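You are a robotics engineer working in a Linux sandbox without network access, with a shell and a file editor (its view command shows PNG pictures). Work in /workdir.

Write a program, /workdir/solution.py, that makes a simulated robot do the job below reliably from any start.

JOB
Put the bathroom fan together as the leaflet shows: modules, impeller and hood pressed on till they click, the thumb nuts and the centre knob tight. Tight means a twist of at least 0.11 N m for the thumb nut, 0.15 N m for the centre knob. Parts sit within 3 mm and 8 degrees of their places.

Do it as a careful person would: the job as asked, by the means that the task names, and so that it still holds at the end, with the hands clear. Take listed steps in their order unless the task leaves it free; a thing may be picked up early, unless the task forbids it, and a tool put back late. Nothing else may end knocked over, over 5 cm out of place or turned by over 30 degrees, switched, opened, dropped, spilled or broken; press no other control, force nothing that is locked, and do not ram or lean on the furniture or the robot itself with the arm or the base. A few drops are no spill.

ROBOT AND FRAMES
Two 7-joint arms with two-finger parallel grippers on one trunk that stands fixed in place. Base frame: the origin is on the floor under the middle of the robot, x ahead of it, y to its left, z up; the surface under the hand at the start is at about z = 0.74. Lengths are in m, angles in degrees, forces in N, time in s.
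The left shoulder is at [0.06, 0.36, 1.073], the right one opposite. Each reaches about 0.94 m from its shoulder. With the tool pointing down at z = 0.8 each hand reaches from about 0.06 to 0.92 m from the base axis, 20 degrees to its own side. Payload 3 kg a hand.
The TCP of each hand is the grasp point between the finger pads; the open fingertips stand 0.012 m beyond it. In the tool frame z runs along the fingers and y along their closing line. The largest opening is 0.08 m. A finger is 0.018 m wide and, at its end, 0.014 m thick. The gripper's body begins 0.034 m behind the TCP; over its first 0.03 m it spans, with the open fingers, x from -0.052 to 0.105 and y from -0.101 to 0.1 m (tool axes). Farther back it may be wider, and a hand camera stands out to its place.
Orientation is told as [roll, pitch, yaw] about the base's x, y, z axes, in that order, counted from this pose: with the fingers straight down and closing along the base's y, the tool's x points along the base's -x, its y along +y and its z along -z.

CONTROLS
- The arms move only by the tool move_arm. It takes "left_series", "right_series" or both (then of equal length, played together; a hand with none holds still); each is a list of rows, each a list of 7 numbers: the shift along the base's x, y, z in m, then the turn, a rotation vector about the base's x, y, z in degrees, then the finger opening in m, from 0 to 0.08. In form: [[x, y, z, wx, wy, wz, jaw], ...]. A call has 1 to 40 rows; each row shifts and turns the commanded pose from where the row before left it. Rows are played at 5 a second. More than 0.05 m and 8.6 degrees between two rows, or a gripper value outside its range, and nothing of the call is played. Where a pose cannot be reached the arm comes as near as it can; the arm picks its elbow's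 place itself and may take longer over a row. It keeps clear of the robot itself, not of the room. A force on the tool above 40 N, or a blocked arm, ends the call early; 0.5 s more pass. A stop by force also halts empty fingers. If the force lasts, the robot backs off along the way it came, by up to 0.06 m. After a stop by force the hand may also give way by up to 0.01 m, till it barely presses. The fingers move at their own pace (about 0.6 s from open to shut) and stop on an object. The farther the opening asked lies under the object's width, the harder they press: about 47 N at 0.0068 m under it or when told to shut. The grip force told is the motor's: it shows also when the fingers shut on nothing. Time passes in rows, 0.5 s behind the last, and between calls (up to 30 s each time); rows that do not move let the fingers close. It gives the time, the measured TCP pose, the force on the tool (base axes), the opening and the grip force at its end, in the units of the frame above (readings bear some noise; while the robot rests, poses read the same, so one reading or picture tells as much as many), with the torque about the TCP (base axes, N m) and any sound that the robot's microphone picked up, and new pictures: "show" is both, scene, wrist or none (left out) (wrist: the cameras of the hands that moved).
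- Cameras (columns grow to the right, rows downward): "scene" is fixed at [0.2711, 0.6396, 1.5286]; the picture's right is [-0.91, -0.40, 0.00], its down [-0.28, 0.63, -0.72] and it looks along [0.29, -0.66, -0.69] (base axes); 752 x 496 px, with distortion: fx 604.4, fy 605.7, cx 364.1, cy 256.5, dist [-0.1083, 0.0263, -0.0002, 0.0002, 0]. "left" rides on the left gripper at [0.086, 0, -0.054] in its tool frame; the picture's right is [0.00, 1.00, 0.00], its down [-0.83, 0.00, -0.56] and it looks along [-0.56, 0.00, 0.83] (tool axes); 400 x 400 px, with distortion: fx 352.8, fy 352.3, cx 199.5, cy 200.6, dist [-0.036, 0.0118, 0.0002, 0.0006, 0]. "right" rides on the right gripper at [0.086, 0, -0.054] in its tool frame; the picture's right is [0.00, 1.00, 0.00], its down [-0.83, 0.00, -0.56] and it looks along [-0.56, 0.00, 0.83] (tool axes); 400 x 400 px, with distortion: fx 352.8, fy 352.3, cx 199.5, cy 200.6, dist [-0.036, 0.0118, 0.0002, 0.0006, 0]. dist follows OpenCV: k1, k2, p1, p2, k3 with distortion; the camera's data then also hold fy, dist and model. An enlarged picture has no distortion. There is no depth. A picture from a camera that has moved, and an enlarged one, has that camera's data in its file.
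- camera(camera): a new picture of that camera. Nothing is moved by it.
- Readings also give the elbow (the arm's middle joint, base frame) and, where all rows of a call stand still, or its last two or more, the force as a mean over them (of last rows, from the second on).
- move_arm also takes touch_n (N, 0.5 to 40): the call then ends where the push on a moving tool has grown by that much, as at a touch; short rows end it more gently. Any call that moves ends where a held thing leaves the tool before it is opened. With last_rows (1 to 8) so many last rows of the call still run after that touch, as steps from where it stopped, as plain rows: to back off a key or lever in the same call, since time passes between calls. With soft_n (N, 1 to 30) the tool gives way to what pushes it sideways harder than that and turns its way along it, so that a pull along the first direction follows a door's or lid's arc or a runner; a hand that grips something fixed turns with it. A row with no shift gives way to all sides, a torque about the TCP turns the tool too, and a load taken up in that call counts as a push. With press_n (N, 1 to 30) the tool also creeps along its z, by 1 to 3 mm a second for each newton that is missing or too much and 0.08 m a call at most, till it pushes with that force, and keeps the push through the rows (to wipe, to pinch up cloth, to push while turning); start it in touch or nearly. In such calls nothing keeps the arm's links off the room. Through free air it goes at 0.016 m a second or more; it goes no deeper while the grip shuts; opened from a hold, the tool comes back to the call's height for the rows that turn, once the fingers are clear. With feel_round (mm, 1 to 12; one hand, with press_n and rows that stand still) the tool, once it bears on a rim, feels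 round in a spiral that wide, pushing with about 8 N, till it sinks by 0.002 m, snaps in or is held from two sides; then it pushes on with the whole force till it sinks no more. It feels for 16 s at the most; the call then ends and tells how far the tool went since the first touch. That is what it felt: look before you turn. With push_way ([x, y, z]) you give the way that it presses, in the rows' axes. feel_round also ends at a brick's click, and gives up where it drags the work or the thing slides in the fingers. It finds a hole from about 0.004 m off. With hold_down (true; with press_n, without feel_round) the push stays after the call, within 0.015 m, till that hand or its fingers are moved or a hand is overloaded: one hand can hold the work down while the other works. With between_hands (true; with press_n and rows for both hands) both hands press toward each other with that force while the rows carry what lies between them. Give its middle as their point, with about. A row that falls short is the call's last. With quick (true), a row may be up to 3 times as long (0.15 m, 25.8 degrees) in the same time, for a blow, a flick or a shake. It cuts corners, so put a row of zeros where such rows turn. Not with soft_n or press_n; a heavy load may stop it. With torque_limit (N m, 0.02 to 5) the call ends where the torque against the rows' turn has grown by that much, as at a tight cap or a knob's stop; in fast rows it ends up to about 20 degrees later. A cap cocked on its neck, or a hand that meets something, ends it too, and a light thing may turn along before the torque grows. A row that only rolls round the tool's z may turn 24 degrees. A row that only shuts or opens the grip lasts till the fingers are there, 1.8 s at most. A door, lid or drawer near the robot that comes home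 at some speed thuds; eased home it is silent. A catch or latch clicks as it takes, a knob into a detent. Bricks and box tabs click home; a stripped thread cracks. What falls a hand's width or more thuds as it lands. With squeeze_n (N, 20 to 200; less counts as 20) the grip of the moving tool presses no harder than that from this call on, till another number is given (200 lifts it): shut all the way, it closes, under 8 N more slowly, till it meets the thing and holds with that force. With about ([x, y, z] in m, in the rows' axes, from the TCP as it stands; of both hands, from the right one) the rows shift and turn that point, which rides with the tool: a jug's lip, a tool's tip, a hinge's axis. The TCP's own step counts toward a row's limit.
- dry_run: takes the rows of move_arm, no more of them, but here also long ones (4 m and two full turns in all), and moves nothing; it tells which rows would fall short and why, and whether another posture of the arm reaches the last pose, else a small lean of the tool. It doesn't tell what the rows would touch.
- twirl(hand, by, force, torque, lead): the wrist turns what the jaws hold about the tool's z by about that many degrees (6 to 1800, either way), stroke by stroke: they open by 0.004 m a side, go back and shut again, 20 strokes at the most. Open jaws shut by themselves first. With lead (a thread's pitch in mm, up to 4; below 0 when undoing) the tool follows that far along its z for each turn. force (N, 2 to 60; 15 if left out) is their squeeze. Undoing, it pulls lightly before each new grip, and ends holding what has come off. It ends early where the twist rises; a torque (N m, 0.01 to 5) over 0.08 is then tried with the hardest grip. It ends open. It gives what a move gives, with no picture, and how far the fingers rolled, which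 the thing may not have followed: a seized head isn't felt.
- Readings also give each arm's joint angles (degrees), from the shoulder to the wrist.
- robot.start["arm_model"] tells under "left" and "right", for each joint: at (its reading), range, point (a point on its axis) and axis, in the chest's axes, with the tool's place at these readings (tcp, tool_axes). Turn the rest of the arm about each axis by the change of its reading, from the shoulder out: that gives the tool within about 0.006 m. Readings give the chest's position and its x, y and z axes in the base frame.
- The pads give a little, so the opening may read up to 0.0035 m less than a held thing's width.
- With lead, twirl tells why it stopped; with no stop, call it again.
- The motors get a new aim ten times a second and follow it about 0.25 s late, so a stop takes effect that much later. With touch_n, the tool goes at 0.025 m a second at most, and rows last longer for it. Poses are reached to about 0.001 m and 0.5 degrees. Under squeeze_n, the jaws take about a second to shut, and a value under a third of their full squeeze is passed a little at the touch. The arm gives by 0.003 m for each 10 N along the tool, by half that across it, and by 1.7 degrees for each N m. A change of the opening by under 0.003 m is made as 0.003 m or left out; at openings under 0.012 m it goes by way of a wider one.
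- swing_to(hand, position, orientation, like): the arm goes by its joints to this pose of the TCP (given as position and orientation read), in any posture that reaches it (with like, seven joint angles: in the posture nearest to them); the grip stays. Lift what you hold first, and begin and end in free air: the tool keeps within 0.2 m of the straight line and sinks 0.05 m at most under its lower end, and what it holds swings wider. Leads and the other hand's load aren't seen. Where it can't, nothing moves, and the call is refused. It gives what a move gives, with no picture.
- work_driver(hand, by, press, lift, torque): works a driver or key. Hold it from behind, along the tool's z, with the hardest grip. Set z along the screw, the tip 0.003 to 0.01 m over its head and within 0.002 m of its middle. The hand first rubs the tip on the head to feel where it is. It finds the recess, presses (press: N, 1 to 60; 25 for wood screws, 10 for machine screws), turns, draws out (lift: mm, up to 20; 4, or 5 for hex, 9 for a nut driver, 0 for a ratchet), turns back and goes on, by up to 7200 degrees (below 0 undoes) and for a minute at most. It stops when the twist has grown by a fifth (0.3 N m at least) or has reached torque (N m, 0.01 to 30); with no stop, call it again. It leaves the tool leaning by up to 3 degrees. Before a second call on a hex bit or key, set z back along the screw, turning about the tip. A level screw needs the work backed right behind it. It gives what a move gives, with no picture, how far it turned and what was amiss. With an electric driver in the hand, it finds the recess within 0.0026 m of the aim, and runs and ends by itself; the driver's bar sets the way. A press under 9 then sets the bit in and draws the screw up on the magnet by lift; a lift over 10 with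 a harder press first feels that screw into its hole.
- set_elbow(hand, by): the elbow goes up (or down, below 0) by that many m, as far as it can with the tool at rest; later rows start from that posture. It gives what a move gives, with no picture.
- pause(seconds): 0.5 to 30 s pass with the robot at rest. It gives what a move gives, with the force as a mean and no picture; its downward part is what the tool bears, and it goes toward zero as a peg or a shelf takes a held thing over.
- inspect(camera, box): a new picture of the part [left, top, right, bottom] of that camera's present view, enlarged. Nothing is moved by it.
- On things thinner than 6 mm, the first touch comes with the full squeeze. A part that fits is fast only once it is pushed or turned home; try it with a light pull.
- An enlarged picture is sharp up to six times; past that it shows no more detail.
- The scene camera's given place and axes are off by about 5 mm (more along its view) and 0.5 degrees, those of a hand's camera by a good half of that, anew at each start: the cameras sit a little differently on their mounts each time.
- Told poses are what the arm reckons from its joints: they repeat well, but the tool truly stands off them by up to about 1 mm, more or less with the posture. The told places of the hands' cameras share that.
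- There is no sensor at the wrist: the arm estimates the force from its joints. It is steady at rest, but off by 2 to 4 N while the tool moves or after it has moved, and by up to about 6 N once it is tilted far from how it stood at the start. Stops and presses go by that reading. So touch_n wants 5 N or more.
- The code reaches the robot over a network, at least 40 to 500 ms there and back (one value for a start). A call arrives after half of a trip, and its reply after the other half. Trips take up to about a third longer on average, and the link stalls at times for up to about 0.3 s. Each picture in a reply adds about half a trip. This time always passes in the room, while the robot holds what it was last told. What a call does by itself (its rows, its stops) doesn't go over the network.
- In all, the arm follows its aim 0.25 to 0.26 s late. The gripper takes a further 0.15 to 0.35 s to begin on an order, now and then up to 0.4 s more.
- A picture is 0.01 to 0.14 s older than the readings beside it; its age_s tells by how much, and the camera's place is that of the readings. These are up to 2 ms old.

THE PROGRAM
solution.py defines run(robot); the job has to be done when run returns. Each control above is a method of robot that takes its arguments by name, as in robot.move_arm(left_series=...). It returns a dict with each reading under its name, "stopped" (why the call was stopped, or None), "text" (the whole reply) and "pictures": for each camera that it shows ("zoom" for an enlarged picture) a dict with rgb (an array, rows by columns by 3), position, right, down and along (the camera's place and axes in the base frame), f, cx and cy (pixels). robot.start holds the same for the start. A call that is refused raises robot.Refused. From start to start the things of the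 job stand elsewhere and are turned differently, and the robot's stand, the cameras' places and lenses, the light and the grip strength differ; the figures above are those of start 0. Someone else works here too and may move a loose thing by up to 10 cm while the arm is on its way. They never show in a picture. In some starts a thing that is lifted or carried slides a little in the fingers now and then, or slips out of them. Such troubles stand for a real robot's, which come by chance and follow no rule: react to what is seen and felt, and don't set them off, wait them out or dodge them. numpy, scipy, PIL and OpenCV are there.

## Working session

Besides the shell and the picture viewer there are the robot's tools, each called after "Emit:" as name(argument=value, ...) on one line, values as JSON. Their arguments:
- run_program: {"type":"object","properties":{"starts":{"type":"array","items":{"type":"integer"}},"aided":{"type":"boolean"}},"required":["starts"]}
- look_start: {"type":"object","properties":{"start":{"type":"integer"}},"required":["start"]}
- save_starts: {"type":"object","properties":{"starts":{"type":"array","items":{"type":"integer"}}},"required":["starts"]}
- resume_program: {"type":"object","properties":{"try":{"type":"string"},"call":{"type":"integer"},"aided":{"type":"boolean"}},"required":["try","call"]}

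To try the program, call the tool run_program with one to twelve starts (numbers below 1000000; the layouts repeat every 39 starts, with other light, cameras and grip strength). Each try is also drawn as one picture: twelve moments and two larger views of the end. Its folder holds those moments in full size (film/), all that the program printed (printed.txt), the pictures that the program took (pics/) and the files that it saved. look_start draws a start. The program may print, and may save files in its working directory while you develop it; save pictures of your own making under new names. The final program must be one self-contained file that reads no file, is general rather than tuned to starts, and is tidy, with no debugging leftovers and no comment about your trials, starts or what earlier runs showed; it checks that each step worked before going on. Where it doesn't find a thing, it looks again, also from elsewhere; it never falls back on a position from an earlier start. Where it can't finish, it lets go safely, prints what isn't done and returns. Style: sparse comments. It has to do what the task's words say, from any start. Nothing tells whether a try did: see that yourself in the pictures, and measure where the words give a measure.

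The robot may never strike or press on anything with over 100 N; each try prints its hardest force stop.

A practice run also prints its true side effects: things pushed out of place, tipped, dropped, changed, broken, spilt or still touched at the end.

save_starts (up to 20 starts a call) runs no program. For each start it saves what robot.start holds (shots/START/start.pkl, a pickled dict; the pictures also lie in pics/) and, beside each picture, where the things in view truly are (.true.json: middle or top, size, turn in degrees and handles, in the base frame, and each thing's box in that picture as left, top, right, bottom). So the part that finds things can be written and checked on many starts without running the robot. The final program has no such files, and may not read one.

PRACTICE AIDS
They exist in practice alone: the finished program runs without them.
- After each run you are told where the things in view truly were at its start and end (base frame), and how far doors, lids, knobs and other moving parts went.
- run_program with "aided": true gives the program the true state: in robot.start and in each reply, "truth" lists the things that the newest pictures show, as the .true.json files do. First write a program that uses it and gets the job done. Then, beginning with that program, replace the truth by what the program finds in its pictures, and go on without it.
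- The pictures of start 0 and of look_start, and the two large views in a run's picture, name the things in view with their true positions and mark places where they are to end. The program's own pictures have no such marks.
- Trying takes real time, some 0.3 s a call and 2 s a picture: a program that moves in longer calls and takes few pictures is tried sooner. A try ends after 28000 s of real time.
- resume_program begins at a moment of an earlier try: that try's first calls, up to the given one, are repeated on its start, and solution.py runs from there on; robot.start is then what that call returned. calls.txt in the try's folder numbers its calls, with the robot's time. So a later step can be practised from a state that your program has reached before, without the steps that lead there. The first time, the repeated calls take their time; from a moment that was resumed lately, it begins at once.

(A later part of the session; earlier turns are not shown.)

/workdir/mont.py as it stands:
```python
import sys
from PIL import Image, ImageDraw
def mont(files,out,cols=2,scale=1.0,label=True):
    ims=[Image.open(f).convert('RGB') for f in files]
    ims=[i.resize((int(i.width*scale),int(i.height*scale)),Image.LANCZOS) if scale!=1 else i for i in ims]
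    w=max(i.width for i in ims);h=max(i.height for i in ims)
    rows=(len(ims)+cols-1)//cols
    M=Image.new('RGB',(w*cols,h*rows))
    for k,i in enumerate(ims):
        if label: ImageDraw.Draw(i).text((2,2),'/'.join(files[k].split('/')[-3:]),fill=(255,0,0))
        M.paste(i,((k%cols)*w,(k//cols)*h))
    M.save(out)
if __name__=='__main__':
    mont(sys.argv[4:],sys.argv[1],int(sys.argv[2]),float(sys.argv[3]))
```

```bash
cd /workdir; cat dev/src/70_job.py; cat dev/dbg.py 2>/dev/null || ls dev
```

```text
# ---------------------------------------------------------------- the job

@dataclass(eq=False)
class Seat:
    """Where a part goes on the back plate. The heights are those of its underside."""
    kind: Kind
    at: tuple
    entry: float            # where it may first touch
    home: float
    play: float = 3.0       # how far above home it rests once it has gone in
    clicks: bool = False
    twist: float = 0.0      # N m that it has to bear once it is tight
    base: Kind = PLATE      # what it is lined up with
    part: Thing = None
    done: bool = False


def leaflet_order():
    middle = (0, 0)
    return [*(Seat(BUSH, stud[:2], 37, 10) for stud in STUDS),
            Seat(MOTOR, middle, 27, 9.2),
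            *(Seat(NUT, stud[:2], 37, 23, 7.5, twist=0.11) for stud in STUDS),
            Seat(HUMIDITY, SOCKETS[HUMIDITY.name], 14, 5, 7.5, True),
            Seat(TIMER, SOCKETS[TIMER.name], 14, 5, 7.5, True),
            Seat(CAPACITOR, SOCKETS[CAPACITOR.name], 16, 4),
            Seat(IMPELLER, middle, 67, 48, 6, True, base=MOTOR),
            Seat(HOOD, middle, 20, 4, 6, True),
            Seat(MAT, middle, 126, 82, base=HOOD),
            Seat(DISC, middle, 126, 100, 6, base=HOOD),
            Seat(KNOB, middle, 126, 116.5, 7.5, twist=0.15, base=HOOD)]


class Job(Bench):
    def __init__(self, robot):
        super().__init__(robot)
        self.seats = leaflet_order()

    @property
    def plate(self):
        return self.all_of(PLATE)[0]

    def goal(self, seat):
        base = self.all_of(seat.base)[0].pose
        return flat(*base[:2, 3], 0, heading(base[:3, 0])) @ shift(*seat.at, seat.home)

    # -------- the back plate

    def move_fan(self, change):
        for thing in self.things:
            if thing.mounted or thing.kind is PLATE:
                thing.pose = change @ thing.pose

    def locate(self, least=0.75):
        """Measures where the fan stands, by its hood once that is on. Tells whether it has stayed put."""
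        outside = next((hood for hood in self.all_of(HOOD) if hood.mounted), self.plate)
        before = outside.pose
        stayed = self.see(outside, 6, least)
        if not stayed:
            self.overlook(outside.middle, 400)
            poses = [spun(before, a, outside.middle) for a in range(-42, 43, 6)]
            found = settle(self.look_at(outside, 110), outside.kind, poses, 115)
            if found.support < 0.4:
                raise Trouble("cannot find the fan")
            outside.pose = found.pose
        change, outside.pose = level(outside.pose, before[2, 3]) @ inv(before), before
        self.move_fan(change)
        return stayed

    def approach(self, pose):
        """Goes to pose(), which depends on where the fan stands, and measures the fan from there."""
        for least in (0.75, 0.45):
            self.travel(pose())
            if self.locate(least):
                return
        raise Trouble("cannot make the fan out")

    def work_spot(self):
        """The best shift of the plate for reaching it and turning the nuts, and what lies in its way."""
        pose, steps = self.plate.pose, block(range(-300, 301, 10), range(-250, 251, 10), [0])
        loose = [thing for thing in self.others(self.plate) if not thing.mounted]
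        studs, middles = place(pose, STUDS) + steps[:, None], pose[:3, 3] + steps
        sockets = place(pose, [(*at, 0) for at in SOCKETS.values()]) + steps[:, None]
        left, right = (arm.shoulder for arm in self.arms)
        lack = np.max([np.minimum(apart(studs, left), apart(studs, right)).max(1) - 770,
                       apart(sockets, left).max(1) - 810, apart(middles, right) - 780,
                       114 - read(distances(chart(solids(loose)) > 65), studs).min(1)], 0)
        if lack[len(steps) // 2] <= 0:
            return 0 * X, []
        cost = norm(steps, axis=1) / 10 + 2 * excess(lack, -15) + 100 * excess(lack, -4)
        cost += 2 * excess(62, read(self.inland, middles))
        track, crossed = steps[:, None, None] * np.linspace(0, 1, 12)[:, None, None] @ pose[:3, :3], []
        for thing in loose:
            x, y = ((thing.outline - pose[:2, 3]) @ pose[:2, :2]).T
            gaps = np.maximum(np.abs(x - track[..., 0]), np.abs(y - track[..., 1])).min(-1) - 91
            crossed.append(gaps.min(1) < np.minimum(10, gaps[:, 0] - 1))
            cost += crossed[-1] * (1e6 if thing.kind in LANDMARKS else 35)
        best = cost.argmin()
        return steps[best], [thing for thing, hit in zip(loose, crossed) if hit[best]]

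    def plan_slide(self, step):
        """The handiest pinch on the plate's rim for sliding it."""
        pose, fan = self.plate.pose, Relief(self.things)
        rest = Relief([thing for thing in self.others(self.plate) if not thing.mounted])
        sides = [pose @ turn(z=a) for a in range(0, 360, 90)]
        poses = np.vstack([tilted(place(side, (83.2, along, 8)), heading(side[:3, 0]) + np.array([90, -90]), (-20, 0, 20))
                           for side in sides for along in range(-60, 61, 15)])
        plans = []
        for arm in self.arms:
            cost = fan.costs(arm, poses, 16) + self.dislike(poses)
            cost += np.max([rest.costs(arm, shift(*step * part) @ poses, 3) for part in np.linspace(0, 1, 8)], 0)
            plans.append(Plan(cost.min(), self.plate, arm, poses[cost.argmin()], 3, shift(*step)))
        return min(plans, key=lambda plan: plan.cost)

    def slide(self, step):
        plan, planned = self.plan_slide(step), self.plate.pose
        if np.isinf(plan.cost):
            raise Trouble("the back plate cannot be slid")
        self.use(plan.arm)
        arm = self.arm
        arm.jaw, arm.width = 16, 8
        self.travel(shift(z=70) @ plan.grasp)
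        if self.locate():
            grasp = self.plate.pose @ inv(planned) @ plan.grasp
            self.follow(shift(z=70) @ grasp, grasp, touch_n=12)
            arm.grip(0, squeeze_n=200)
            start = arm.pose
            arm.play(arm.between(arm.aim, plan.goal @ arm.aim, 12))
            self.move_fan(shift(*(arm.at - start[:3, 3])[:2]))
            self.let_go()
            self.locate()

    def make_room(self):
        for _ in range(12):
            step, in_the_way = self.work_spot()
            if in_the_way:
                corners = self.plate.corners
                self.ferry(in_the_way[0], self.plate.middle + step, [np.vstack([corners, corners + step])])
            elif step.any():
                self.slide(step)
            else:
                return

    # -------- putting parts on

    def press(self, force, rest):
        """Pushes down in steps, giving way sideways, till it pushes with a force or something clicks."""
        arm = self.arm
        for _ in range(10):
            push = arm.force - rest
            if push[2] > force - 2 or arm.heard:
                return
            down = 0.3 * min(10, force - push[2])
            step = push * (0.12, 0.12, 0) - down * (Z + 0.25 * spoke(heading(arm.at - arm.shoulder)))
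            if not arm.play([shift(*step) @ arm.aim]):
                return

    def fetch(self, seat):
        """Picks up a part for a seat. Gives the turn in which it is to go on."""
        for _ in range(8):
            self.gather([seat.kind])
            goal, loose = self.goal(seat), [thing for thing in self.all_of(seat.kind) if not thing.mounted]
            plans = [plan for thing in loose if (plan := self.plan(thing, turns(goal, seat.kind), most_tilt=26))]
            if not plans:
                self.ferry(min(loose, key=lambda thing: apart(thing.middle, goal[:3, 3])), goal[:3, 3])
                continue
            plan = min(plans, key=lambda plan: plan.cost)
            if seat.kind.shape.radius > 45:
                self.use(plan.arm)
                self.overlook(goal[:3, 3], 260)
                if not self.locate():
                    continue
            if self.take_hold(plan):
                return inv(goal) @ plan.goal
        raise Trouble(f"cannot get hold of the {seat.kind.name}")

    def insert(self, seat, spin):
        arm, thing = self.arm, self.arm.load
        bulky = seat.kind.shape.radius > 45

        def hand(z):
            return shift(z=z - seat.home) @ self.goal(seat) @ spin @ inv(arm.hold) @ shift(*offset)

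        for misses, offset in enumerate((0 * X, 0 * X, 1.8 * X, -1.8 * X, 1.5 * Y, -1.5 * Y)):
            if bulky:
                self.travel(hand(seat.entry + 20))
            else:
                self.approach(lambda: hand(seat.entry + 20))
            if not self.see_load() and misses:
                raise Trouble(f"the {thing.kind.name} has slipped")
            self.follow(hand(seat.entry + 18))
            rest, arm.heard = arm.force, ""
            arm.feel(hand(seat.home - 4))
            if thing.pose[2, 3] < seat.home + seat.play:
                break
        else:
            raise Trouble(f"the {thing.kind.name} does not go on")
        self.press(46 if seat.clicks else 10, rest)
        if not arm.holding or thing.pose[2, 3] < seat.home - 7:
            raise Trouble(f"the {thing.kind.name} has missed its seat")
        if seat.clicks and not arm.heard:
            raise Trouble(f"the {thing.kind.name} has not clicked")
        self.let_go()
        thing.pose = level(self.goal(seat) @ spin, max(thing.pose[2, 3], seat.home))

    def check(self, thing, seat):
        """Measures a part on its seat."""
        self.locate()
        found = fit(self.look_at(thing, 6), thing.kind, thing.pose, (0.7, 0.7, 2, 0.3, 0.3, 1), 3.0)
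        error = found.pose[:3, 3] - self.goal(seat)[:3, 3]
        if found.support > 0.3 and norm(error[:2]) < 3 and error[2] < seat.play:
            thing.pose = found.pose
        elif not seat.clicks:
            raise Trouble(f"the {thing.kind.name} does not sit as it should")

    def install(self, seat):
        if not all(other.done for other in self.seats if other.kind is NUT):
            self.make_room()
        if not seat.part:
            spin = self.fetch(seat)
            thing = self.arm.load
            self.insert(seat, spin)
            thing.mounted = True
            try:
                self.check(thing, seat)
            except Trouble:
                thing.mounted = False
                raise
            seat.part = thing
        if seat.twist:
            self.screw(seat)
        seat.done = True

    # -------- screwing

    def straddle(self, seat):
        """Brings the open fingers round a nut or knob on its thread."""
        arm, thing = self.arm, seat.part
        arm.width = thing.kind.widths[0]
        arm.jaw = arm.width + 9

        def hand(above):
            at = (*self.goal(seat)[:2, 3], thing.pose[2, 3] + thing.kind.grip + above)
            return tool(*at, arm.middle_yaw(shift(*at)))

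        self.approach(lambda: hand(40))
        self.follow(hand(30), hand(1.5), touch_n=12)

    def tighten(self, seat):
        """Turns on while pressing down, which keeps the fan from turning along. Gives the twist borne."""
        arm, idle, twists = self.arm, [], []
        for _ in range(3):
            arm.roll(-4, 4)
            idle.append(arm.twist)
        rest, arm.heard = arm.force, ""
        arm.grip(0, squeeze_n=200)
        if not arm.holding:
            raise Trouble(f"the fingers did not close on the {seat.kind.name}")
        self.press(16, rest)
        # The pads may slide over the ribs for some 20 degrees before they bite.
        while len(twists) < 8 and sum(twists[-2:]) / 2 < seat.twist + 0.17:
            arm.roll(-5, 5)
            twists.append(arm.twist - np.mean(idle))
        arm.play([arm.pose])
        self.let_go()
        return np.convolve(twists, (0.5, 0.5)).max()

    def screw(self, seat):
        thing = seat.part
        self.use(self.arm_for(thing.middle))
        for _ in range(10):
            self.straddle(seat)
            rolled, seated = self.arm.twirl(800, 0.06)
            thing.pose = level(thing.pose, max(seat.home, thing.pose[2, 3] - PITCH * rolled / 360))
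            if seated:
                self.straddle(seat)
                if self.tighten(seat) > seat.twist + 0.04:
                    return self.check(thing, seat)
        raise Trouble(f"the {thing.kind.name} does not get tight")

    # -------- when something has gone wrong

    def recover(self):
        arm, thing = self.arm, self.arm.load
        if thing and arm.holding:
            self.rise(40)
            goals, costs = self.open_places(thing, np.eye(4), self.plate.middle)
            costs += Relief(self.others(thing)).costs(arm, goals @ inv(arm.hold), arm.width + 8)
            self.put_down(goals[costs.argmin()])
            return
        arm.load = None
        arm.grip(min(80, max(arm.jaw, arm.gap + 8)))
        self.rise()
        if thing:
            self.seek(thing)

    def assemble(self):
        self.survey()
        for seat in self.seats:
            for attempt in range(6):
                try:
                    if attempt:
                        self.recover()
                    self.install(seat)
                    break
                except Trouble as trouble:
                    print(trouble)
            else:
                raise Trouble("giving up")


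def run(robot):
    job = Job(robot)
    try:
        job.assemble()
    except Trouble as trouble:
        print(trouble)
    job.park()
    print("not done:", [seat.kind.name for seat in job.seats if not seat.done])


# ======================================== DEV ONLY
import functools, traceback, pickle, time
np.set_printoptions(suppress=True,precision=1,linewidth=200)
_LOG=open('log.txt','w'); _ST=dict(t=0,truth=[],n=0,depth=0,pic=0,full=None)
def _log(*a): print(f"{_ST['t']:6.1f} #{_ST['n']}",' '*_ST['depth'],*a,file=_LOG,flush=True)
def _fmt(p): return f"{np.round(p[:3,3],1)} y{heading(p[:3,0]):.0f} l{lean(p):.0f}"
def _hand(a,p): return f"{a.side[0]}{np.round(p[:3,3],1)} y{a.yaw(p):.0f} t{lean(p@DOWN):.0f}"
def _true(kind,pose):
    c=[t for t in _ST['truth'] if t['name'].replace('fan ','')==kind.name]
    if not c or kind is LEAFLET: return ''
    m=place(pose,kind.shape.middle*Z); t=min(c,key=lambda t:norm(np.array(t['centre'])*1000-TABLE-m)); q=np.array(t['centre'])*1000-TABLE
    if kind is MOTOR: q=q-14*spoke(t['yaw']+90)
    if 'module' in kind.name: m=place(pose,(0,0,18))
    return f"err{np.round(m-q,1)} tilt{t['tilt']}"
class _Robot:
    def __init__(s,r): s.r=r; s.start=r.start; s.Refused=r.Refused
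    def __getattr__(s,n):
        def f(**k):
            r=getattr(s.r,n)(**k); _ST['n']+=1; _ST['t']=r.get('clock',_ST['t'])
            if r.get('pictures'): _ST['pic']+=1
            _ST['r']=r
            if r.get('truth'): _ST['truth']=r['truth']
            x=[l[:130] for l in r['text'].split('\n') if n=='move_arm' and not l.startswith(('left_','right_','chest','clock','stops so far')) and 'allow a turn' not in l and 'as much as was asked' not in l]
            if x: _log('  >',x)
            return r
        return f
_fit=fit
def fit(view,kind,pose,*a,**k):
    f=_fit(view,kind,pose,*a,**k); _ST['last']=(view,kind,f); _ST.setdefault('fits',[]).append((view,kind,f)); return f
def _draw(tag,view,kind,f):
    im=view.image.clip(0,255).astype(np.uint8)
    for u in visible(view,kind,f.pose)[1]: cv2.circle(im,tuple((u*16).astype(int)),12,(255,0,0),-1,cv2.LINE_AA,4)
    cv2.putText(im,f"{_ST['n']} {tag} {f.support:.2f}/{f.seen}",(3,14),0,.5,(255,255,0),1)
    cv2.imwrite(f"x_{_ST['n']:04d}_{tag}_{kind.name.split()[-1]}.jpg",im[...,::-1])
def _wrap(cls,name,pre=None,post=None,fits=False):
    g=getattr(cls,name)
    def f(s,*a,**k):
        if pre and (m:=str(pre(s,*a,**k))): _log(name,m)
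        _ST['depth']+=1
        if fits: _ST['fits']=[]
        try: r=g(s,*a,**k)
        except Trouble as e: _log('!!',name,e); raise
        finally:
            _ST['depth']-=1
            if fits and _ST['fits']:
                v,kd,ft=max(_ST['fits'],key=lambda q:q[2].support) if name=='identify' else _ST['fits'][-1]
                _log(name,kd.name,f"{ft.support:.2f}/{ft.seen}",_fmt(ft.pose),_true(kd,ft.pose)); _draw(name,v,kd,ft); _ST['fits']=[]
        if post: _log(name,post(s,r,*a,**k))
        return r
    setattr(cls,name,f)
_wrap(Bench,'see',fits=True); _wrap(Bench,'identify',fits=True); _wrap(Bench,'find_leaflet',fits=True)
def _tf(a,kind,pose):
    c=[t for t in _ST['truth'] if t['name'].replace('fan ','')==kind.name]
    if not c: return ''
    m=place(pose,kind.shape.middle*Z); t=min(c,key=lambda t:norm(np.array(t['centre'])*1000-TABLE-m)); q=np.array(t['centre'])*1000-TABLE
    if kind is MOTOR: q=q-14*spoke(t['yaw']+90)
    return np.round((m-q-_ST.get('perr',0)*np.array([1,1,0]))@a.level_frame[:3,:3],1)
def _pre_load(s,*a): _ST['prior']=s.arm.load.pose; return ''
_wrap(Bench,'see_load',_pre_load,fits=True,post=lambda s,r,*a:f"{r} ERR {s.arm.load.kind.name.split()[-1]} prior{_tf(s.arm,s.arm.load.kind,_ST['prior'])} raw{_tf(s.arm,s.arm.load.kind,_ST['last'][2].pose)} used{_tf(s.arm,s.arm.load.kind,s.arm.load.pose)} hold {s.arm.hold[:3,3]} gap {s.arm.gap:.1f}")
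_wrap(Bench,'take_hold',lambda s,p:f"{p.thing.kind.name} {_hand(p.arm,p.grasp)} cost {p.cost:.0f}",lambda s,r,p:f"{r} hold {s.arm.hold[:3,3]} gap {s.arm.gap:.1f} J{s.arm.joints.round().astype(int)}" if r else r,True)
def _perr(s,r,*a):
    o=next((h for h in s.all_of(HOOD) if h.mounted),s.plate); c=[t for t in _ST['truth'] if o.kind.name in t['name']]
    if c: _ST['perr']=o.pose[:3,3]-(np.array(c[0]['centre'])*1000-TABLE)
    return f"{r} J{s.arm.joints.round().astype(int)}"
_wrap(Job,'locate',post=_perr)
_wrap(Bench,'calibrate',post=lambda s,r,p:f"{s.arm.side} {s.arm.mount[:3,3]} {rotvec(s.arm.mount).round(2).tolist()} {_fmt(p.pose)} {_true(PLATE,p.pose)}")
_wrap(Bench,'put_down',lambda s,g:_hand(s.arm,g@inv(s.arm.hold))); _wrap(Bench,'seek',lambda s,t:t.kind.name); _wrap(Bench,'scan',lambda s,k:_hand(s.arm,s.arm.pose))
_wrap(Job,'install',lambda s,t:_save(s,t)); _wrap(Job,'slide',lambda s,t:t); _wrap(Job,'recover',lambda s:'RECOVER'); _wrap(Job,'check',fits=True)
_wrap(Job,'insert',lambda s,t,sp:_hand(s.arm,s.goal(t)@sp@inv(s.arm.hold)))
_wrap(Arm,'feel',post=lambda s,r,*a:f"{r} off{(s.pose-a[0])[:2,3]} z {s.at[2]:.1f} part {s.load.pose[2,3] if s.load else 0:.1f} F{s.force} gap {s.gap:.1f}")
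_wrap(Job,'press',post=lambda s,r,f,rest:f"z {s.arm.at[2]:.1f} part {s.arm.load.pose[2,3] if s.arm.load else 0:.1f} F{s.arm.force-rest} gap {s.arm.gap:.1f} {s.arm.heard}")
_wrap(Arm,'twirl',post=lambda s,r,*a:f"{a} {r} {s.at} y{s.yaw(s.pose):.0f} {s.stop if not r[1] else ''} {s.heard}")
def _rel(job,seat):
    a=job.arm; a.picture(a.at,30)
    P=[t for t in _ST['truth'] if 'plate' in t['name'] or ('hood' in t['name'] and seat.kind is KNOB)]; N=[t for t in _ST['truth'] if t['name']==seat.kind.name]
    if not P or not N: return ''
    N=min(N,key=lambda t:norm(np.array(t['centre'])*1000-TABLE-a.at)); return f"fan {P[0]['yaw']} rel {wrap(N['yaw']-P[0]['yaw']):.0f} z {N['centre'][2]}"
_wrap(Job,'tighten',_rel,lambda s,r,t:_rel(s,t)+f" twist {r:.2f} {s.arm.heard}")
_wrap(Arm,'unwind',lambda s:f"J{s.joints}",lambda s,r:f"J{s.joints} {s.stop}")
def _save(job,seat):
    st=dict(things=[(t.kind.name,t.pose,t.mounted) for t in job.things],arms=[(a.mount,a.aim,a.jaw) for a in job.arms],arm=job.arms.index(job.arm),
      seats=[(t.done,job.things.index(t.part) if t.part in job.things else None) for t in job.seats],inland=cv2.resize(job.inland,None,fx=.2,fy=.2).astype(np.uint8))
    pickle.dump(st,open(f"state_{_ST['n']}.pkl",'wb')); return '======== '+seat.kind.name
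def _load(job,st):
    K={k.name:k for k in KINDS}; job.things=[Thing(K[n],p,m) for n,p,m in st['things']]; job.arm=job.arms[st['arm']]
    for a,(m,aim,jaw) in zip(job.arms,st['arms']): a.mount,a.aim,a.jaw=m,aim,jaw
    for t,(d,p) in zip(job.seats,st['seats']): t.done,t.part=d,(None if p is None else job.things[p])
    job.inland=cv2.resize(st['inland'],None,fx=5,fy=5).astype(np.float32)
_run=run
def run(robot):
    try: _run(_Robot(robot))
    except Exception as e: _log(traceback.format_exc()); print('CRASH',repr(e))
    finally: _log('pictures',_ST['pic'],'cpu',time.process_time())
```

```bash
cd /workdir; for s in 0 2 3 4 7 8 9 10 11 12 13 14; do echo "--- $s"; grep -E "tighten|unwind" runs/037_start$s/log.txt | cut -c1-150 | sed 's/  */ /g' | awk '{printf "%s | ", $0} END{print ""}' | sed 's/tighten //g' ; done
```

```text
--- 0

--- 2
 553.8 #217 fan -91.0 rel -95 z 0.769 |  573.9 #237 fan -91.0 rel -120 z 0.769 twist 0.32  |  821.3 #283 fan -90.0 rel 106 z 0.769 |  841.7 #303 fan -90.0 rel 91 z 0.769 twist 0.24  | 1129.9 #358 fan -91.0 rel 75 z 0.769 | 1149.5 #377 fan -90.0 rel 52 z 0.769 twist 0.33  | 1834.6 #623 fan -90.0 rel 98 z 0.865 | 1856.8 #644 fan -90.0 rel 75 z 0.865 twist 0.29  | 
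--- 3
 435.4 #181 fan -89.0 rel 168 z 0.769 |  451.1 #199 fan -89.0 rel 143 z 0.769 twist 0.33  |  660.6 #239 fan -88.0 rel 92 z 0.769 |  678.5 #260 fan -88.0 rel 79 z 0.769 twist 0.13  |  702.3 #270 fan -93.0 rel 83 z 0.769 |  715.1 #285 fan -93.0 rel 73 z 0.769 twist 0.41  |  937.2 #327 fan -95.0 rel 135 z 0.769 |  955.6 #348 fan -95.0 rel 114 z 0.769 twist 0.20  | 1459.3 #559 fan -96.0 rel 14 z 0.865 | 1478.0 #581 fan -96.0 rel -9 z 0.865 twist 0.40  | 
--- 4
 523.2 #192 fan -88.0 rel 179 z 0.769 |  548.0 #214 fan -88.0 rel 170 z 0.769 twist 0.15  |  833.2 #261 fan -87.0 rel -66 z 0.769 |  854.3 #279 fan -87.0 rel -82 z 0.769 twist 0.28  | 1118.8 #331 fan -90.0 rel 90 z 0.769 | 1144.2 #353 fan -90.0 rel 73 z 0.769 twist 0.19  | 1812.3 #574 fan -91.0 rel -144 z 0.865 | 1834.4 #593 fan -91.0 rel -152 z 0.865 twist 0.33  | 
--- 7
 618.2 #279 fan 66.0 rel -142 z 0.769 |  637.7 #301 fan 66.0 rel -168 z 0.769 twist 0.22  |  866.6 #342 fan 65.0 rel -57 z 0.769 |  885.1 #363 fan 65.0 rel -78 z 0.769 twist 0.23  | 1128.5 #405 fan 65.0 rel 125 z 0.769 | 1146.8 #426 fan 65.0 rel 106 z 0.769 twist 0.19  | 1779.3 #691 fan 64.0 rel -125 z 0.865 | 1797.7 #712 fan 63.0 rel -143 z 0.865 twist 0.32  | 
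--- 8
 488.7 #195 fan 0.0 rel 34 z 0.769 |  505.7 #215 fan 0.0 rel 6 z 0.769 twist 0.35  |  762.6 #258 fan -2.0 rel 159 z 0.769 |  779.9 #278 fan -2.0 rel 138 z 0.769 twist 0.29  | 1043.0 #322 fan -3.0 rel 72 z 0.769 | 1059.2 #341 fan -3.0 rel 50 z 0.769 twist 0.28  | 1652.9 #560 fan -3.0 rel 153 z 0.865 | 1670.1 #580 fan -3.0 rel 134 z 0.865 twist 0.48  | 
--- 9
 447.5 #187 fan -82.0 rel -23 z 0.769 |  464.5 #209 fan -82.0 rel -54 z 0.769 twist 0.39  |  686.0 #250 fan -83.0 rel 173 z 0.769 |  702.0 #270 fan -84.0 rel 146 z 0.769 twist 0.26  |  929.5 #310 fan -84.0 rel -92 z 0.769 |  946.1 #331 fan -84.0 rel -109 z 0.769 twist 0.18  | 1464.6 #535 fan -84.0 rel -49 z 0.865 | 1479.3 #554 fan -84.0 rel -62 z 0.865 twist 0.34  | 
--- 10
 624.6 #255 fan 100.0 rel -104 z 0.769 |  641.1 #273 fan 100.0 rel -127 z 0.769 twist 0.46  |  879.4 #318 fan 98.0 rel -71 z 0.769 |  898.1 #338 fan 98.0 rel -91 z 0.769 twist 0.32  | 1147.2 #392 fan 99.0 rel 61 z 0.769 | 1167.6 #414 fan 99.0 rel 35 z 0.769 twist 0.20  | 1797.8 #650 fan 98.0 rel 19 z 0.865 | 1813.8 #667 fan 98.0 rel 5 z 0.865 twist 0.41  | 
--- 11
 504.9 #193 fan 94.0 rel -74 z 0.769 |  524.2 #213 fan 93.0 rel -97 z 0.769 twist 0.21  |  783.6 #259 fan 91.0 rel -163 z 0.769 |  802.6 #278 fan 90.0 rel 179 z 0.769 twist 0.29  | 1085.0 #328 fan 90.0 rel 33 z 0.769 | 1103.0 #346 fan 90.0 rel 9 z 0.769 twist 0.39  | 1728.0 #597 fan 90.0 rel 62 z 0.865 | 1747.5 #617 fan 90.0 rel 40 z 0.865 twist 0.33  | 
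--- 12
 535.5 #208 fan -92.0 rel -102 z 0.769 |  553.1 #224 fan -93.0 rel -117 z 0.769 twist 0.38  |  777.3 #265 fan -93.0 rel -119 z 0.769 |  800.3 #286 fan -93.0 rel -143 z 0.769 twist 0.15  |  826.2 #296 fan -94.0 rel -142 z 0.769 |  849.1 #317 fan -94.0 rel -144 z 0.769 twist 0.24  | 1122.2 #365 fan -95.0 rel -20 z 0.769 | 1145.4 #386 fan -95.0 rel -34 z 0.769 twist 0.25  | 1808.9 #605 fan -95.0 rel 161 z 0.865 | 1831.8 #626 fan -95.0 rel 142 z 0.865 twist 0.24  | 
--- 13
 477.6 #197 fan -92.0 rel 42 z 0.769 |  493.3 #216 fan -92.0 rel 11 z 0.769 twist 0.29  |  710.8 #256 fan -92.0 rel 85 z 0.769 |  724.7 #273 fan -91.0 rel 72 z 0.769 twist 0.29  | 1004.1 #321 fan -94.0 rel -106 z 0.769 | 1019.6 #340 fan -94.0 rel -123 z 0.769 twist 0.29  | 1569.3 #746 unwind J[-127.5 -53.6 95.6 108.7 56.1 74.6 -50. ] | 1573.9 #747 unwind J[ 6.4 15. -23. 112.8 7.3 53.5 -20.8] None | 1926.5 #1067 unwind J[-135.4 -31.2 112.8 111. 33.3 60.4 -37. ] | 1931.2 #1068 unwind J[ 1.4 14.5 -17.8 112.8 5.6 53.5 -19.1] None | 
--- 14
 570.5 #201 fan 151.0 rel -30 z 0.769 |  594.1 #223 fan 151.0 rel -56 z 0.769 twist 0.30  |  827.9 #266 fan 151.0 rel -27 z 0.769 |  849.4 #286 fan 151.0 rel -55 z 0.769 twist 0.32  | 1095.3 #327 fan 153.0 rel 19 z 0.769 | 1111.7 #342 fan 152.0 rel 8 z 0.769 twist 0.32  | 1785.6 #553 fan 153.0 rel 145 z 0.865 | 1808.5 #574 fan 153.0 rel 127 z 0.865 twist 0.30  | 
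```

```bash
cd /workdir; grep -nE "install|!!|RECOVER" runs/037_start13/log.txt | tail -22; tail -70 runs/037_start13/log.txt | grep -vE "identify|scan" | head -40
```

```text
320:1258.6 #492  install ======== filter mat
334:1288.9 #509  install ======== front disc
348:1316.8 #526  install ======== centre knob
368:1358.2 #554    !! check the centre knob does not sit as it should
370:1358.2 #554   !! install the centre knob does not sit as it should
371:1358.2 #554  recover RECOVER
372:1360.9 #556  install ======== centre knob
451:1474.5 #661     !! seek cannot find the centre knob
452:1474.5 #661    !! take_hold cannot find the centre knob
453:1474.5 #661   !! install cannot find the centre knob
454:1474.5 #661  recover RECOVER
455:1477.2 #663  install ======== centre knob
530:1591.4 #763   !! install cannot find the centre knob
531:1591.4 #763  recover RECOVER
532:1593.9 #765  install ======== centre knob
605:1701.3 #864   !! install cannot find the centre knob
606:1701.3 #864  recover RECOVER
607:1704.0 #866  install ======== centre knob
680:1813.1 #965   !! install cannot find the centre knob
681:1813.1 #965  recover RECOVER
682:1815.7 #967  install ======== centre knob
755:1923.3 #1066   !! install cannot find the centre knob
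1923.3 #1066   !! install cannot find the centre knob
1926.5 #1067  unwind J[-135.4  -31.2  112.8  111.    33.3   60.4  -37. ]
1931.2 #1068  unwind J[  1.4  14.5 -17.8 112.8   5.6  53.5 -19.1] None
1931.2 #1068  pictures 536 cpu 47.231262812
```

```bash
cd /workdir; sed -n 334,380p runs/037_start13/log.txt | cut -c1-220; ls runs/037_start13/ | grep -E "x_05[2-5]"; for s in 2 3 4 7 8 9 10 11 12 14; do echo -n "$s: "; awk '/centre knob/&&/install/{f=1} f&&/feel|press|see_load.*ERR/' runs/037_start$s/log.txt | head -4 | sed 's/  */ /g' | cut -c1-160; done
```

```text
1288.9 #509  install ======== front disc
1291.7 #511    see hood 1.00/72 [616.8 -67.3   4.7] y-4 l0 err[-1.2 -0.3  0.7] tilt0
1291.7 #511   locate True J[  7  12  18 115  -4  54 -49]
1291.7 #511   take_hold front disc r[ 545.8 -447.9   18. ] y40 t0 cost 0
1296.5 #513    see front disc 0.86/96 [ 545.6 -448.    -0. ] y0 l0 err[-1.4  0.  -0. ] tilt0
1301.4 #515   take_hold True hold [-0.2  0.1 17.5] gap 38.7 J[-11  28   0 136  -1  15 -49]
1301.4 #515   insert r[616.7 -67.5 117.5] y66 t0
1305.8 #517    see_load front disc 0.97/59 [616.5 -66.4 146.6] y26 l0 err[-1.5 -0.4  0.6] tilt0
1305.8 #517    see_load True ERR disc prior[ 0.4 -0.9  0.1] raw[-0.3  0.2  0.6] used[ 0.4 -0.2  0.1] hold [-0.2  0.7 17.5] gap 38.7
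1312.0 #519    feel True off[0.5 0.9] z 117.5 part 100.0 F[ 0.1 -0.3  1.4] gap 38.7
1313.6 #521    press z 117.4 part 99.9 F[-0.1  0.2  8.1] gap 38.7 
1316.8 #525     see hood 0.96/50 [616.8 -67.3   4.7] y-4 l0 err[-1.2 -0.2  0.7] tilt0
1316.8 #525    locate True J[ 15  25  14 109  -8  47 -33]
1316.8 #526   check front disc 0.65/83 [616.5 -67.1  99.8] y26 l0 err[-1.6 -0.1 -0.2] tilt0
1316.8 #526  install ======== centre knob
1316.8 #526   take_hold centre knob r[ 863.5 -510.9   17.9] y-10 t15 cost 22
1322.8 #528    see centre knob 0.86/58 [ 862.6 -509.     0. ] y0 l0 err[-1.4  1.  -1.7] tilt0
1327.2 #530   take_hold True hold [ 4.8  0.  17.7] gap 24.6 J[-7 69 -5 59  8 37 -4]
1327.2 #530   insert r[616.8 -67.3 134.9] y61 t15
1332.4 #532     see hood 0.85/13 [615.8 -67.6   4.7] y-4 l0 err[-2.2 -0.5  0.7] tilt0
1332.4 #532    locate True J[  4  24  23 120   0  26 -37]
1332.4 #533    see_load centre knob 0.45/53 [619.5 -64.4 146. ] y71 l1 err[ 0.5  2.6 -1.7] tilt0
1332.4 #533    see_load True ERR knob prior[-0.1 -1.5 -1.4] raw[ 4.  -0.8 -1.7] used[ 4.  -0.8 -1.7] hold [ 0.8  0.6 19.2] gap 24.6
1336.6 #535    feel True off[ 0.3 -0.8] z 144.4 part 125.7 F[ 0.7 -0.4  1.7] gap 24.6
1338.2 #537     see hood 0.71/14 [616.1 -67.9   4.7] y-4 l0 err[-1.9 -0.8  0.7] tilt0
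1341.5 #539    locate False J[ -2  -6  21 124   2  62 -42]
1344.8 #541     see hood 0.75/12 [615.6 -68.2   4.7] y-4 l0 err[-2.4 -1.2  0.7] tilt0
1344.8 #541    locate True J[  4  23  22 120   0  27 -36]
1344.8 #542    see_load centre knob 0.62/52 [618.6 -63.  144.1] y70 l1 err[ 1.6  7.  -3.6] tilt1
1344.8 #542    see_load True ERR knob prior[ 5.1  0.1 -2. ] raw[ 9.1  0.5 -3.6] used[ 9.1  0.5 -3.6] hold [-2.7  1.  21.7] gap 24.6
1349.2 #544    feel True off[ 0.5 -0.3] z 144.2 part 123.8 F[0.8 0.1 1.4] gap 25.0
1351.6 #547    press z 144.2 part 123.8 F[-0.1  0.4  8.7] gap 24.6 
1355.1 #551     see hood 0.65/49 [616.2 -67.5   4.7] y-4 l0 err[-1.7 -0.5  0.7] tilt0
1358.2 #553    locate False J[ -2  -6  21 124   3  62 -43]
1358.2 #554    !! check the centre knob does not sit as it should
1358.2 #554   check centre knob 0.08/60 [616.8 -67.1 122.6] y71 l0 err[32.8 52.9 21.9] tilt175
1358.2 #554   !! install the centre knob does not sit as it should
1358.2 #554  recover RECOVER
1360.9 #556  install ======== centre knob
1360.9 #556   take_hold centre knob r[617.2 -67.2 139.8] y70 t0 cost 0
1364.2 #558    see centre knob 0.19/59 [614.5 -75.6 123.8] y71 l0 err[30.5 44.4 23.1] tilt175
1364.2 #558    seek centre knob
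1367.0 #559     scan r[ 553.3 -177.5  260.9] y60 t0
1367.0 #561      identify centre knob 0.27/33 [556.6 267.5  -0. ] y0 l0 err[ -27.4  387.5 -100.7] tilt175
1367.0 #562      identify centre knob 0.19/21 [431.2  53.9   0. ] y0 l0 err[-152.8  173.9 -100.7] tilt175
1370.8 #563     scan r[659.5 -59.8 429.9] y-0 t14
1370.8 #565      identify centre knob 0.00/59 [534.3 114.8   0. ] y0 l0 err[ -49.7  234.8 -100.7] tilt175
x_0525_see_hood.jpg
x_0526_check_disc.jpg
x_0528_see_knob.jpg
x_0532_see_hood.jpg
x_0533_see_load_knob.jpg
x_0537_see_hood.jpg
x_0541_see_hood.jpg
x_0542_see_load_knob.jpg
x_0551_see_hood.jpg
x_0554_check_knob.jpg
x_0558_see_knob.jpg
2: 1527.6 #586 see_load True ERR knob prior[ 0.9 0.6 -1.7] raw[-0. 0.5 -1.1] used[ 0.9 0.6 -1.7] hold [ 0.1 -0. 16.2] gap 24.8
1532.8 #588 feel True off[-0.1 -0.3] z 138.2 part 122.0 F[ 0.1 -0.7 4.2] gap 24.8
1534.9 #590 press z 138.1 part 121.9 F[ 0.8 -0.3 8.7] gap 24.8 
1843.9 #631 press z 135.9 part 0.0 F[-0.9 -0.2 15.3] gap 24.4 
3: 1231.6 #521 see_load True ERR knob prior[ 0.8 -0.3 1.2] raw[-0.6 0.1 -0.2] used[-0.6 0.1 -0.2] hold [ 1. 0.5 16.9] gap 24.7
1235.6 #523 feel True off[0.3 0.1] z 144.3 part 127.4 F[-0.7 0.6 0.2] gap 24.7
1237.2 #526 see_load True ERR knob prior[-0.3 -0.6 -0.1] raw[ 0.4 -0.4 -0.7] used[-0.4 -0.5 -0.1] hold [ 1.1 0.5 16.9] gap 24.7
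1241.8 #528 feel True off[-0.4 -0.5] z 140.3 part 123.4 F[ 0.5 -0.4 1.2] gap 24.7
4: 1469.5 #521 see_load True ERR knob prior[-0.1 -1.5 -1.3] raw[ 3.1 -1.7 -2.3] used[ 2.4 -0.8 -6.2] hold [-15.4 0.6 18.9] gap 24.7
1472.5 #522 feel False off[-0.4 -0.6] z 21.1 part -3.2 F[ 3.6 -0.3 2.3] gap 24.7
1491.5 #533 see_load True ERR knob prior[ 0.5 -0.5 -1.2] raw[-0. -0. -0.7] used[ 0.5 -0.4 -1.2] hold [-0.3 0.1 15.6] gap 24.7
1497.7 #535 feel True off[-0.3 0. ] z 137.6 part 122.0 F[ 1. 0.5 -0.4] gap 24.7
7: 1538.1 #659 see_load True ERR knob prior[-0.2 -1.3 -1.5] raw[-0.5 -0.7 -1. ] used[ 0. -0.9 -1.5] hold [-0.7 0.4 16. ] gap 25.0
1542.8 #661 feel True off[0.2 0.2] z 138.0 part 122.0 F[0.1 2.2 0. ] gap 25.0
1545.3 #664 press z 138.0 part 122.0 F[1.8 2.9 8.2] gap 25.0 
1786.9 #699 press z 133.8 part 0.0 F[-3.7 -2.3 19.6] gap 25.4 
8: 1373.3 #523 see_load True ERR knob prior[-0.1 -0.9 -1.7] raw[ 0.1 -0. -0.9] used[ 0.1 -0.8 -1.7] hold [-0.3 0.2 16.5] gap 24.8
1377.9 #525 feel True off[-0.1 -0.3] z 138.6 part 122.1 F[0.8 0.7 0.8] gap 24.8
1379.6 #527 press z 138.6 part 122.1 F[0.5 0.5 8.3] gap 24.8 
1661.0 #569 press z 135.4 part 0.0 F[ 2.2 0.1 14.8] gap 24.8 
9: 1192.5 #495 see_load True ERR knob prior[-1.1 0.8 -1.3] raw[-1.6 0.6 -0.8] used[-0.9 0.7 -1.3] hold [ 1.5 -0.1 16.6] gap 25.1
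1196.5 #497 feel True off[-0.5 -0.6] z 138.8 part 122.1 F[ 0.2 0.8 -1.4] gap 25.1
1199.5 #501 press z 138.7 part 122.0 F[0.4 1.8 8.5] gap 25.1 
1472.0 #544 press z 135.0 part 0.0 F[ 2. -0.2 14.8] gap 24.8 
10: 1511.0 #613 see_load True ERR knob prior[ 0.1 0.2 -1.2] raw[-0.7 0.6 -0.6] used[ 0.1 0.4 -1.2] hold [-0.3 0.3 16. ] gap 24.9
1516.1 #615 feel True off[-0.3 -0.3] z 138.0 part 122.0 F[-0.9 0. 0.1] gap 24.8
1517.9 #617 press z 138.0 part 122.0 F[-0.2 0.5 8.4] gap 24.8 
1807.8 #660 press z 134.7 part 0.0 F[ 0.7 0.4 15.6] gap 24.6 
11: 1491.8 #565 see_load True ERR knob prior[-0.1 -0.8 -1.2] raw[-0.1 0.1 -0.9] used[-0. -0.6 -1.2] hold [-0.2 0.2 15.8] gap 24.8
1496.7 #567 feel True off[-0.3 0.1] z 137.6 part 121.8 F[-1.4 -0.2 1.7] gap 24.8
1499.6 #570 press z 137.6 part 121.8 F[-1.8 -0.4 9.8] gap 24.8 
1736.5 #605 press z 135.2 part 0.0 F[-0.8 -0.6 15. ] gap 24.6 
12: 1491.9 #566 see_load True ERR knob prior[ 0.5 -0.3 -1.2] raw[-0.1 0.4 -0.4] used[ 0.6 -0.1 -1.2] hold [-0. 0.2 16.3] gap 25.1
1497.4 #568 feel True off[-0.3 0.5] z 138.3 part 122.0 F[-0.1 -1.2 -2.5] gap 25.1
1500.7 #571 press z 138.3 part 122.0 F[-1.9 -0.7 8.9] gap 25.1 
1818.4 #613 press z 136.2 part 0.0 F[ 0.6 0. 14.5] gap 24.7 
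14: 1422.5 #508 see_load True ERR knob prior[ 0.1 0.1 -0.8] raw[-0.6 -0.1 -0.8] used[-0. 0.1 -0.8] hold [ 1.1 -0.1 15.8] gap 25.1
1428.3 #510 feel True off[-0.4 0.3] z 138.0 part 122.2 F[-1.8 -1.8 -0.2] gap 25.1
1431.5 #513 press z 137.9 part 122.1 F[-0.5 0.8 8.3] gap 25.1 
1795.1 #561 press z 135.5 part 0.0 F[-0.4 -0.3 14.5] gap 24.6 
```

```bash
cd /workdir/runs/037_start13; python3 ../../mont.py /workdir/tmp/m.png 3 1 x_0528_see_knob.jpg x_0533_see_load_knob.jpg x_0542_see_load_knob.jpg x_0554_check_knob.jpg x_0558_see_knob.jpg ../037_start4/x_0521_see_load_knob.jpg; grep -n -B6 -A16 "#521 *see_load True" ../037_start4/log.txt | cut -c1-200
```

```text
342-1453.6 #515  install ======== centre knob
343-1453.6 #515   take_hold centre knob r[557.6  15.6  19. ] y180 t33 cost 65
344-1460.5 #517    see centre knob 0.84/43 [556.8  15.   -0. ] y0 l0 err[-1.2 -0.  -1.7] tilt0
345-1465.9 #519   take_hold True hold [-10.5  -0.1  16.3] gap 24.7 J[ 31  40   5 112 -93  21 -59]
346-1465.9 #519   put_down r[559.9 -90.   19.4] y180 t33
347-1469.5 #521    see_load centre knob 0.38/52 [556.8 -90.2  15.4] y0 l0 err[-4.2  0.8 -2.3] tilt0
348:1469.5 #521    see_load True ERR knob prior[-0.1 -1.5 -1.3] raw[ 3.1 -1.7 -2.3] used[ 2.4 -0.8 -6.2] hold [-15.4   0.6  18.9] gap 24.7
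349-1472.5 #522    feel False off[-0.4 -0.6] z 21.1 part -3.2 F[ 3.6 -0.3  2.3] gap 24.7
350-1476.5 #526    see centre knob 0.81/57 [562.4 -91.4   0. ] y0 l0 err[-1.6 -0.4 -1.7] tilt0
351-1476.5 #526   take_hold centre knob r[562.4 -91.4  16. ] y80 t0 cost 2
352-1482.0 #528    see centre knob 0.66/59 [563.7 -90.9   0. ] y0 l0 err[-0.3  0.1 -1.7] tilt0
353-1487.8 #530   take_hold True hold [-0.3 -0.  15.6] gap 24.7 J[ 13  37  13 120 -18  25 -40]
354-1487.8 #530   insert r[669.8  78.7 132.1] y79 t0
355-1491.5 #532     see hood 1.00/35 [670.1  79.1   4.1] y-1 l0 err[-0.9 -1.   0.1] tilt0
356-1491.5 #532    locate True J[ 24  49  17  72 -14  61 -36]
357-1491.5 #533    see_load centre knob 0.77/53 [669.2  79.3 146. ] y-1 l2 err[-0.9 -1.  -0.7] tilt0
358-1491.5 #533    see_load True ERR knob prior[ 0.5 -0.5 -1.2] raw[-0.  -0.  -0.7] used[ 0.5 -0.4 -1.2] hold [-0.3  0.1 15.6] gap 24.7
359-1497.7 #535    feel True off[-0.3  0. ] z 137.6 part 122.0 F[ 1.   0.5 -0.4] gap 24.7
360-1503.3 #540    press z 137.6 part 122.0 F[-1.8 -2.5 10.1] gap 24.7 
361-1507.2 #544     see hood 0.98/59 [669.4  79.1   4.1] y-1 l0 err[-0.5  0.1  0.1] tilt0
362-1507.2 #544    locate True J[ 24  46  18  71 -14  64 -37]
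363-1507.2 #545   check centre knob 0.95/59 [669.3  78.6 122.8] y-1 l0 err[-0.7 -0.4 -0.9] tilt0
364-1519.8 #548    see hood 1.00/55 [669.4  79.9   4.2] y-1 l0 err[-0.6  0.8  0.2] tilt0
```

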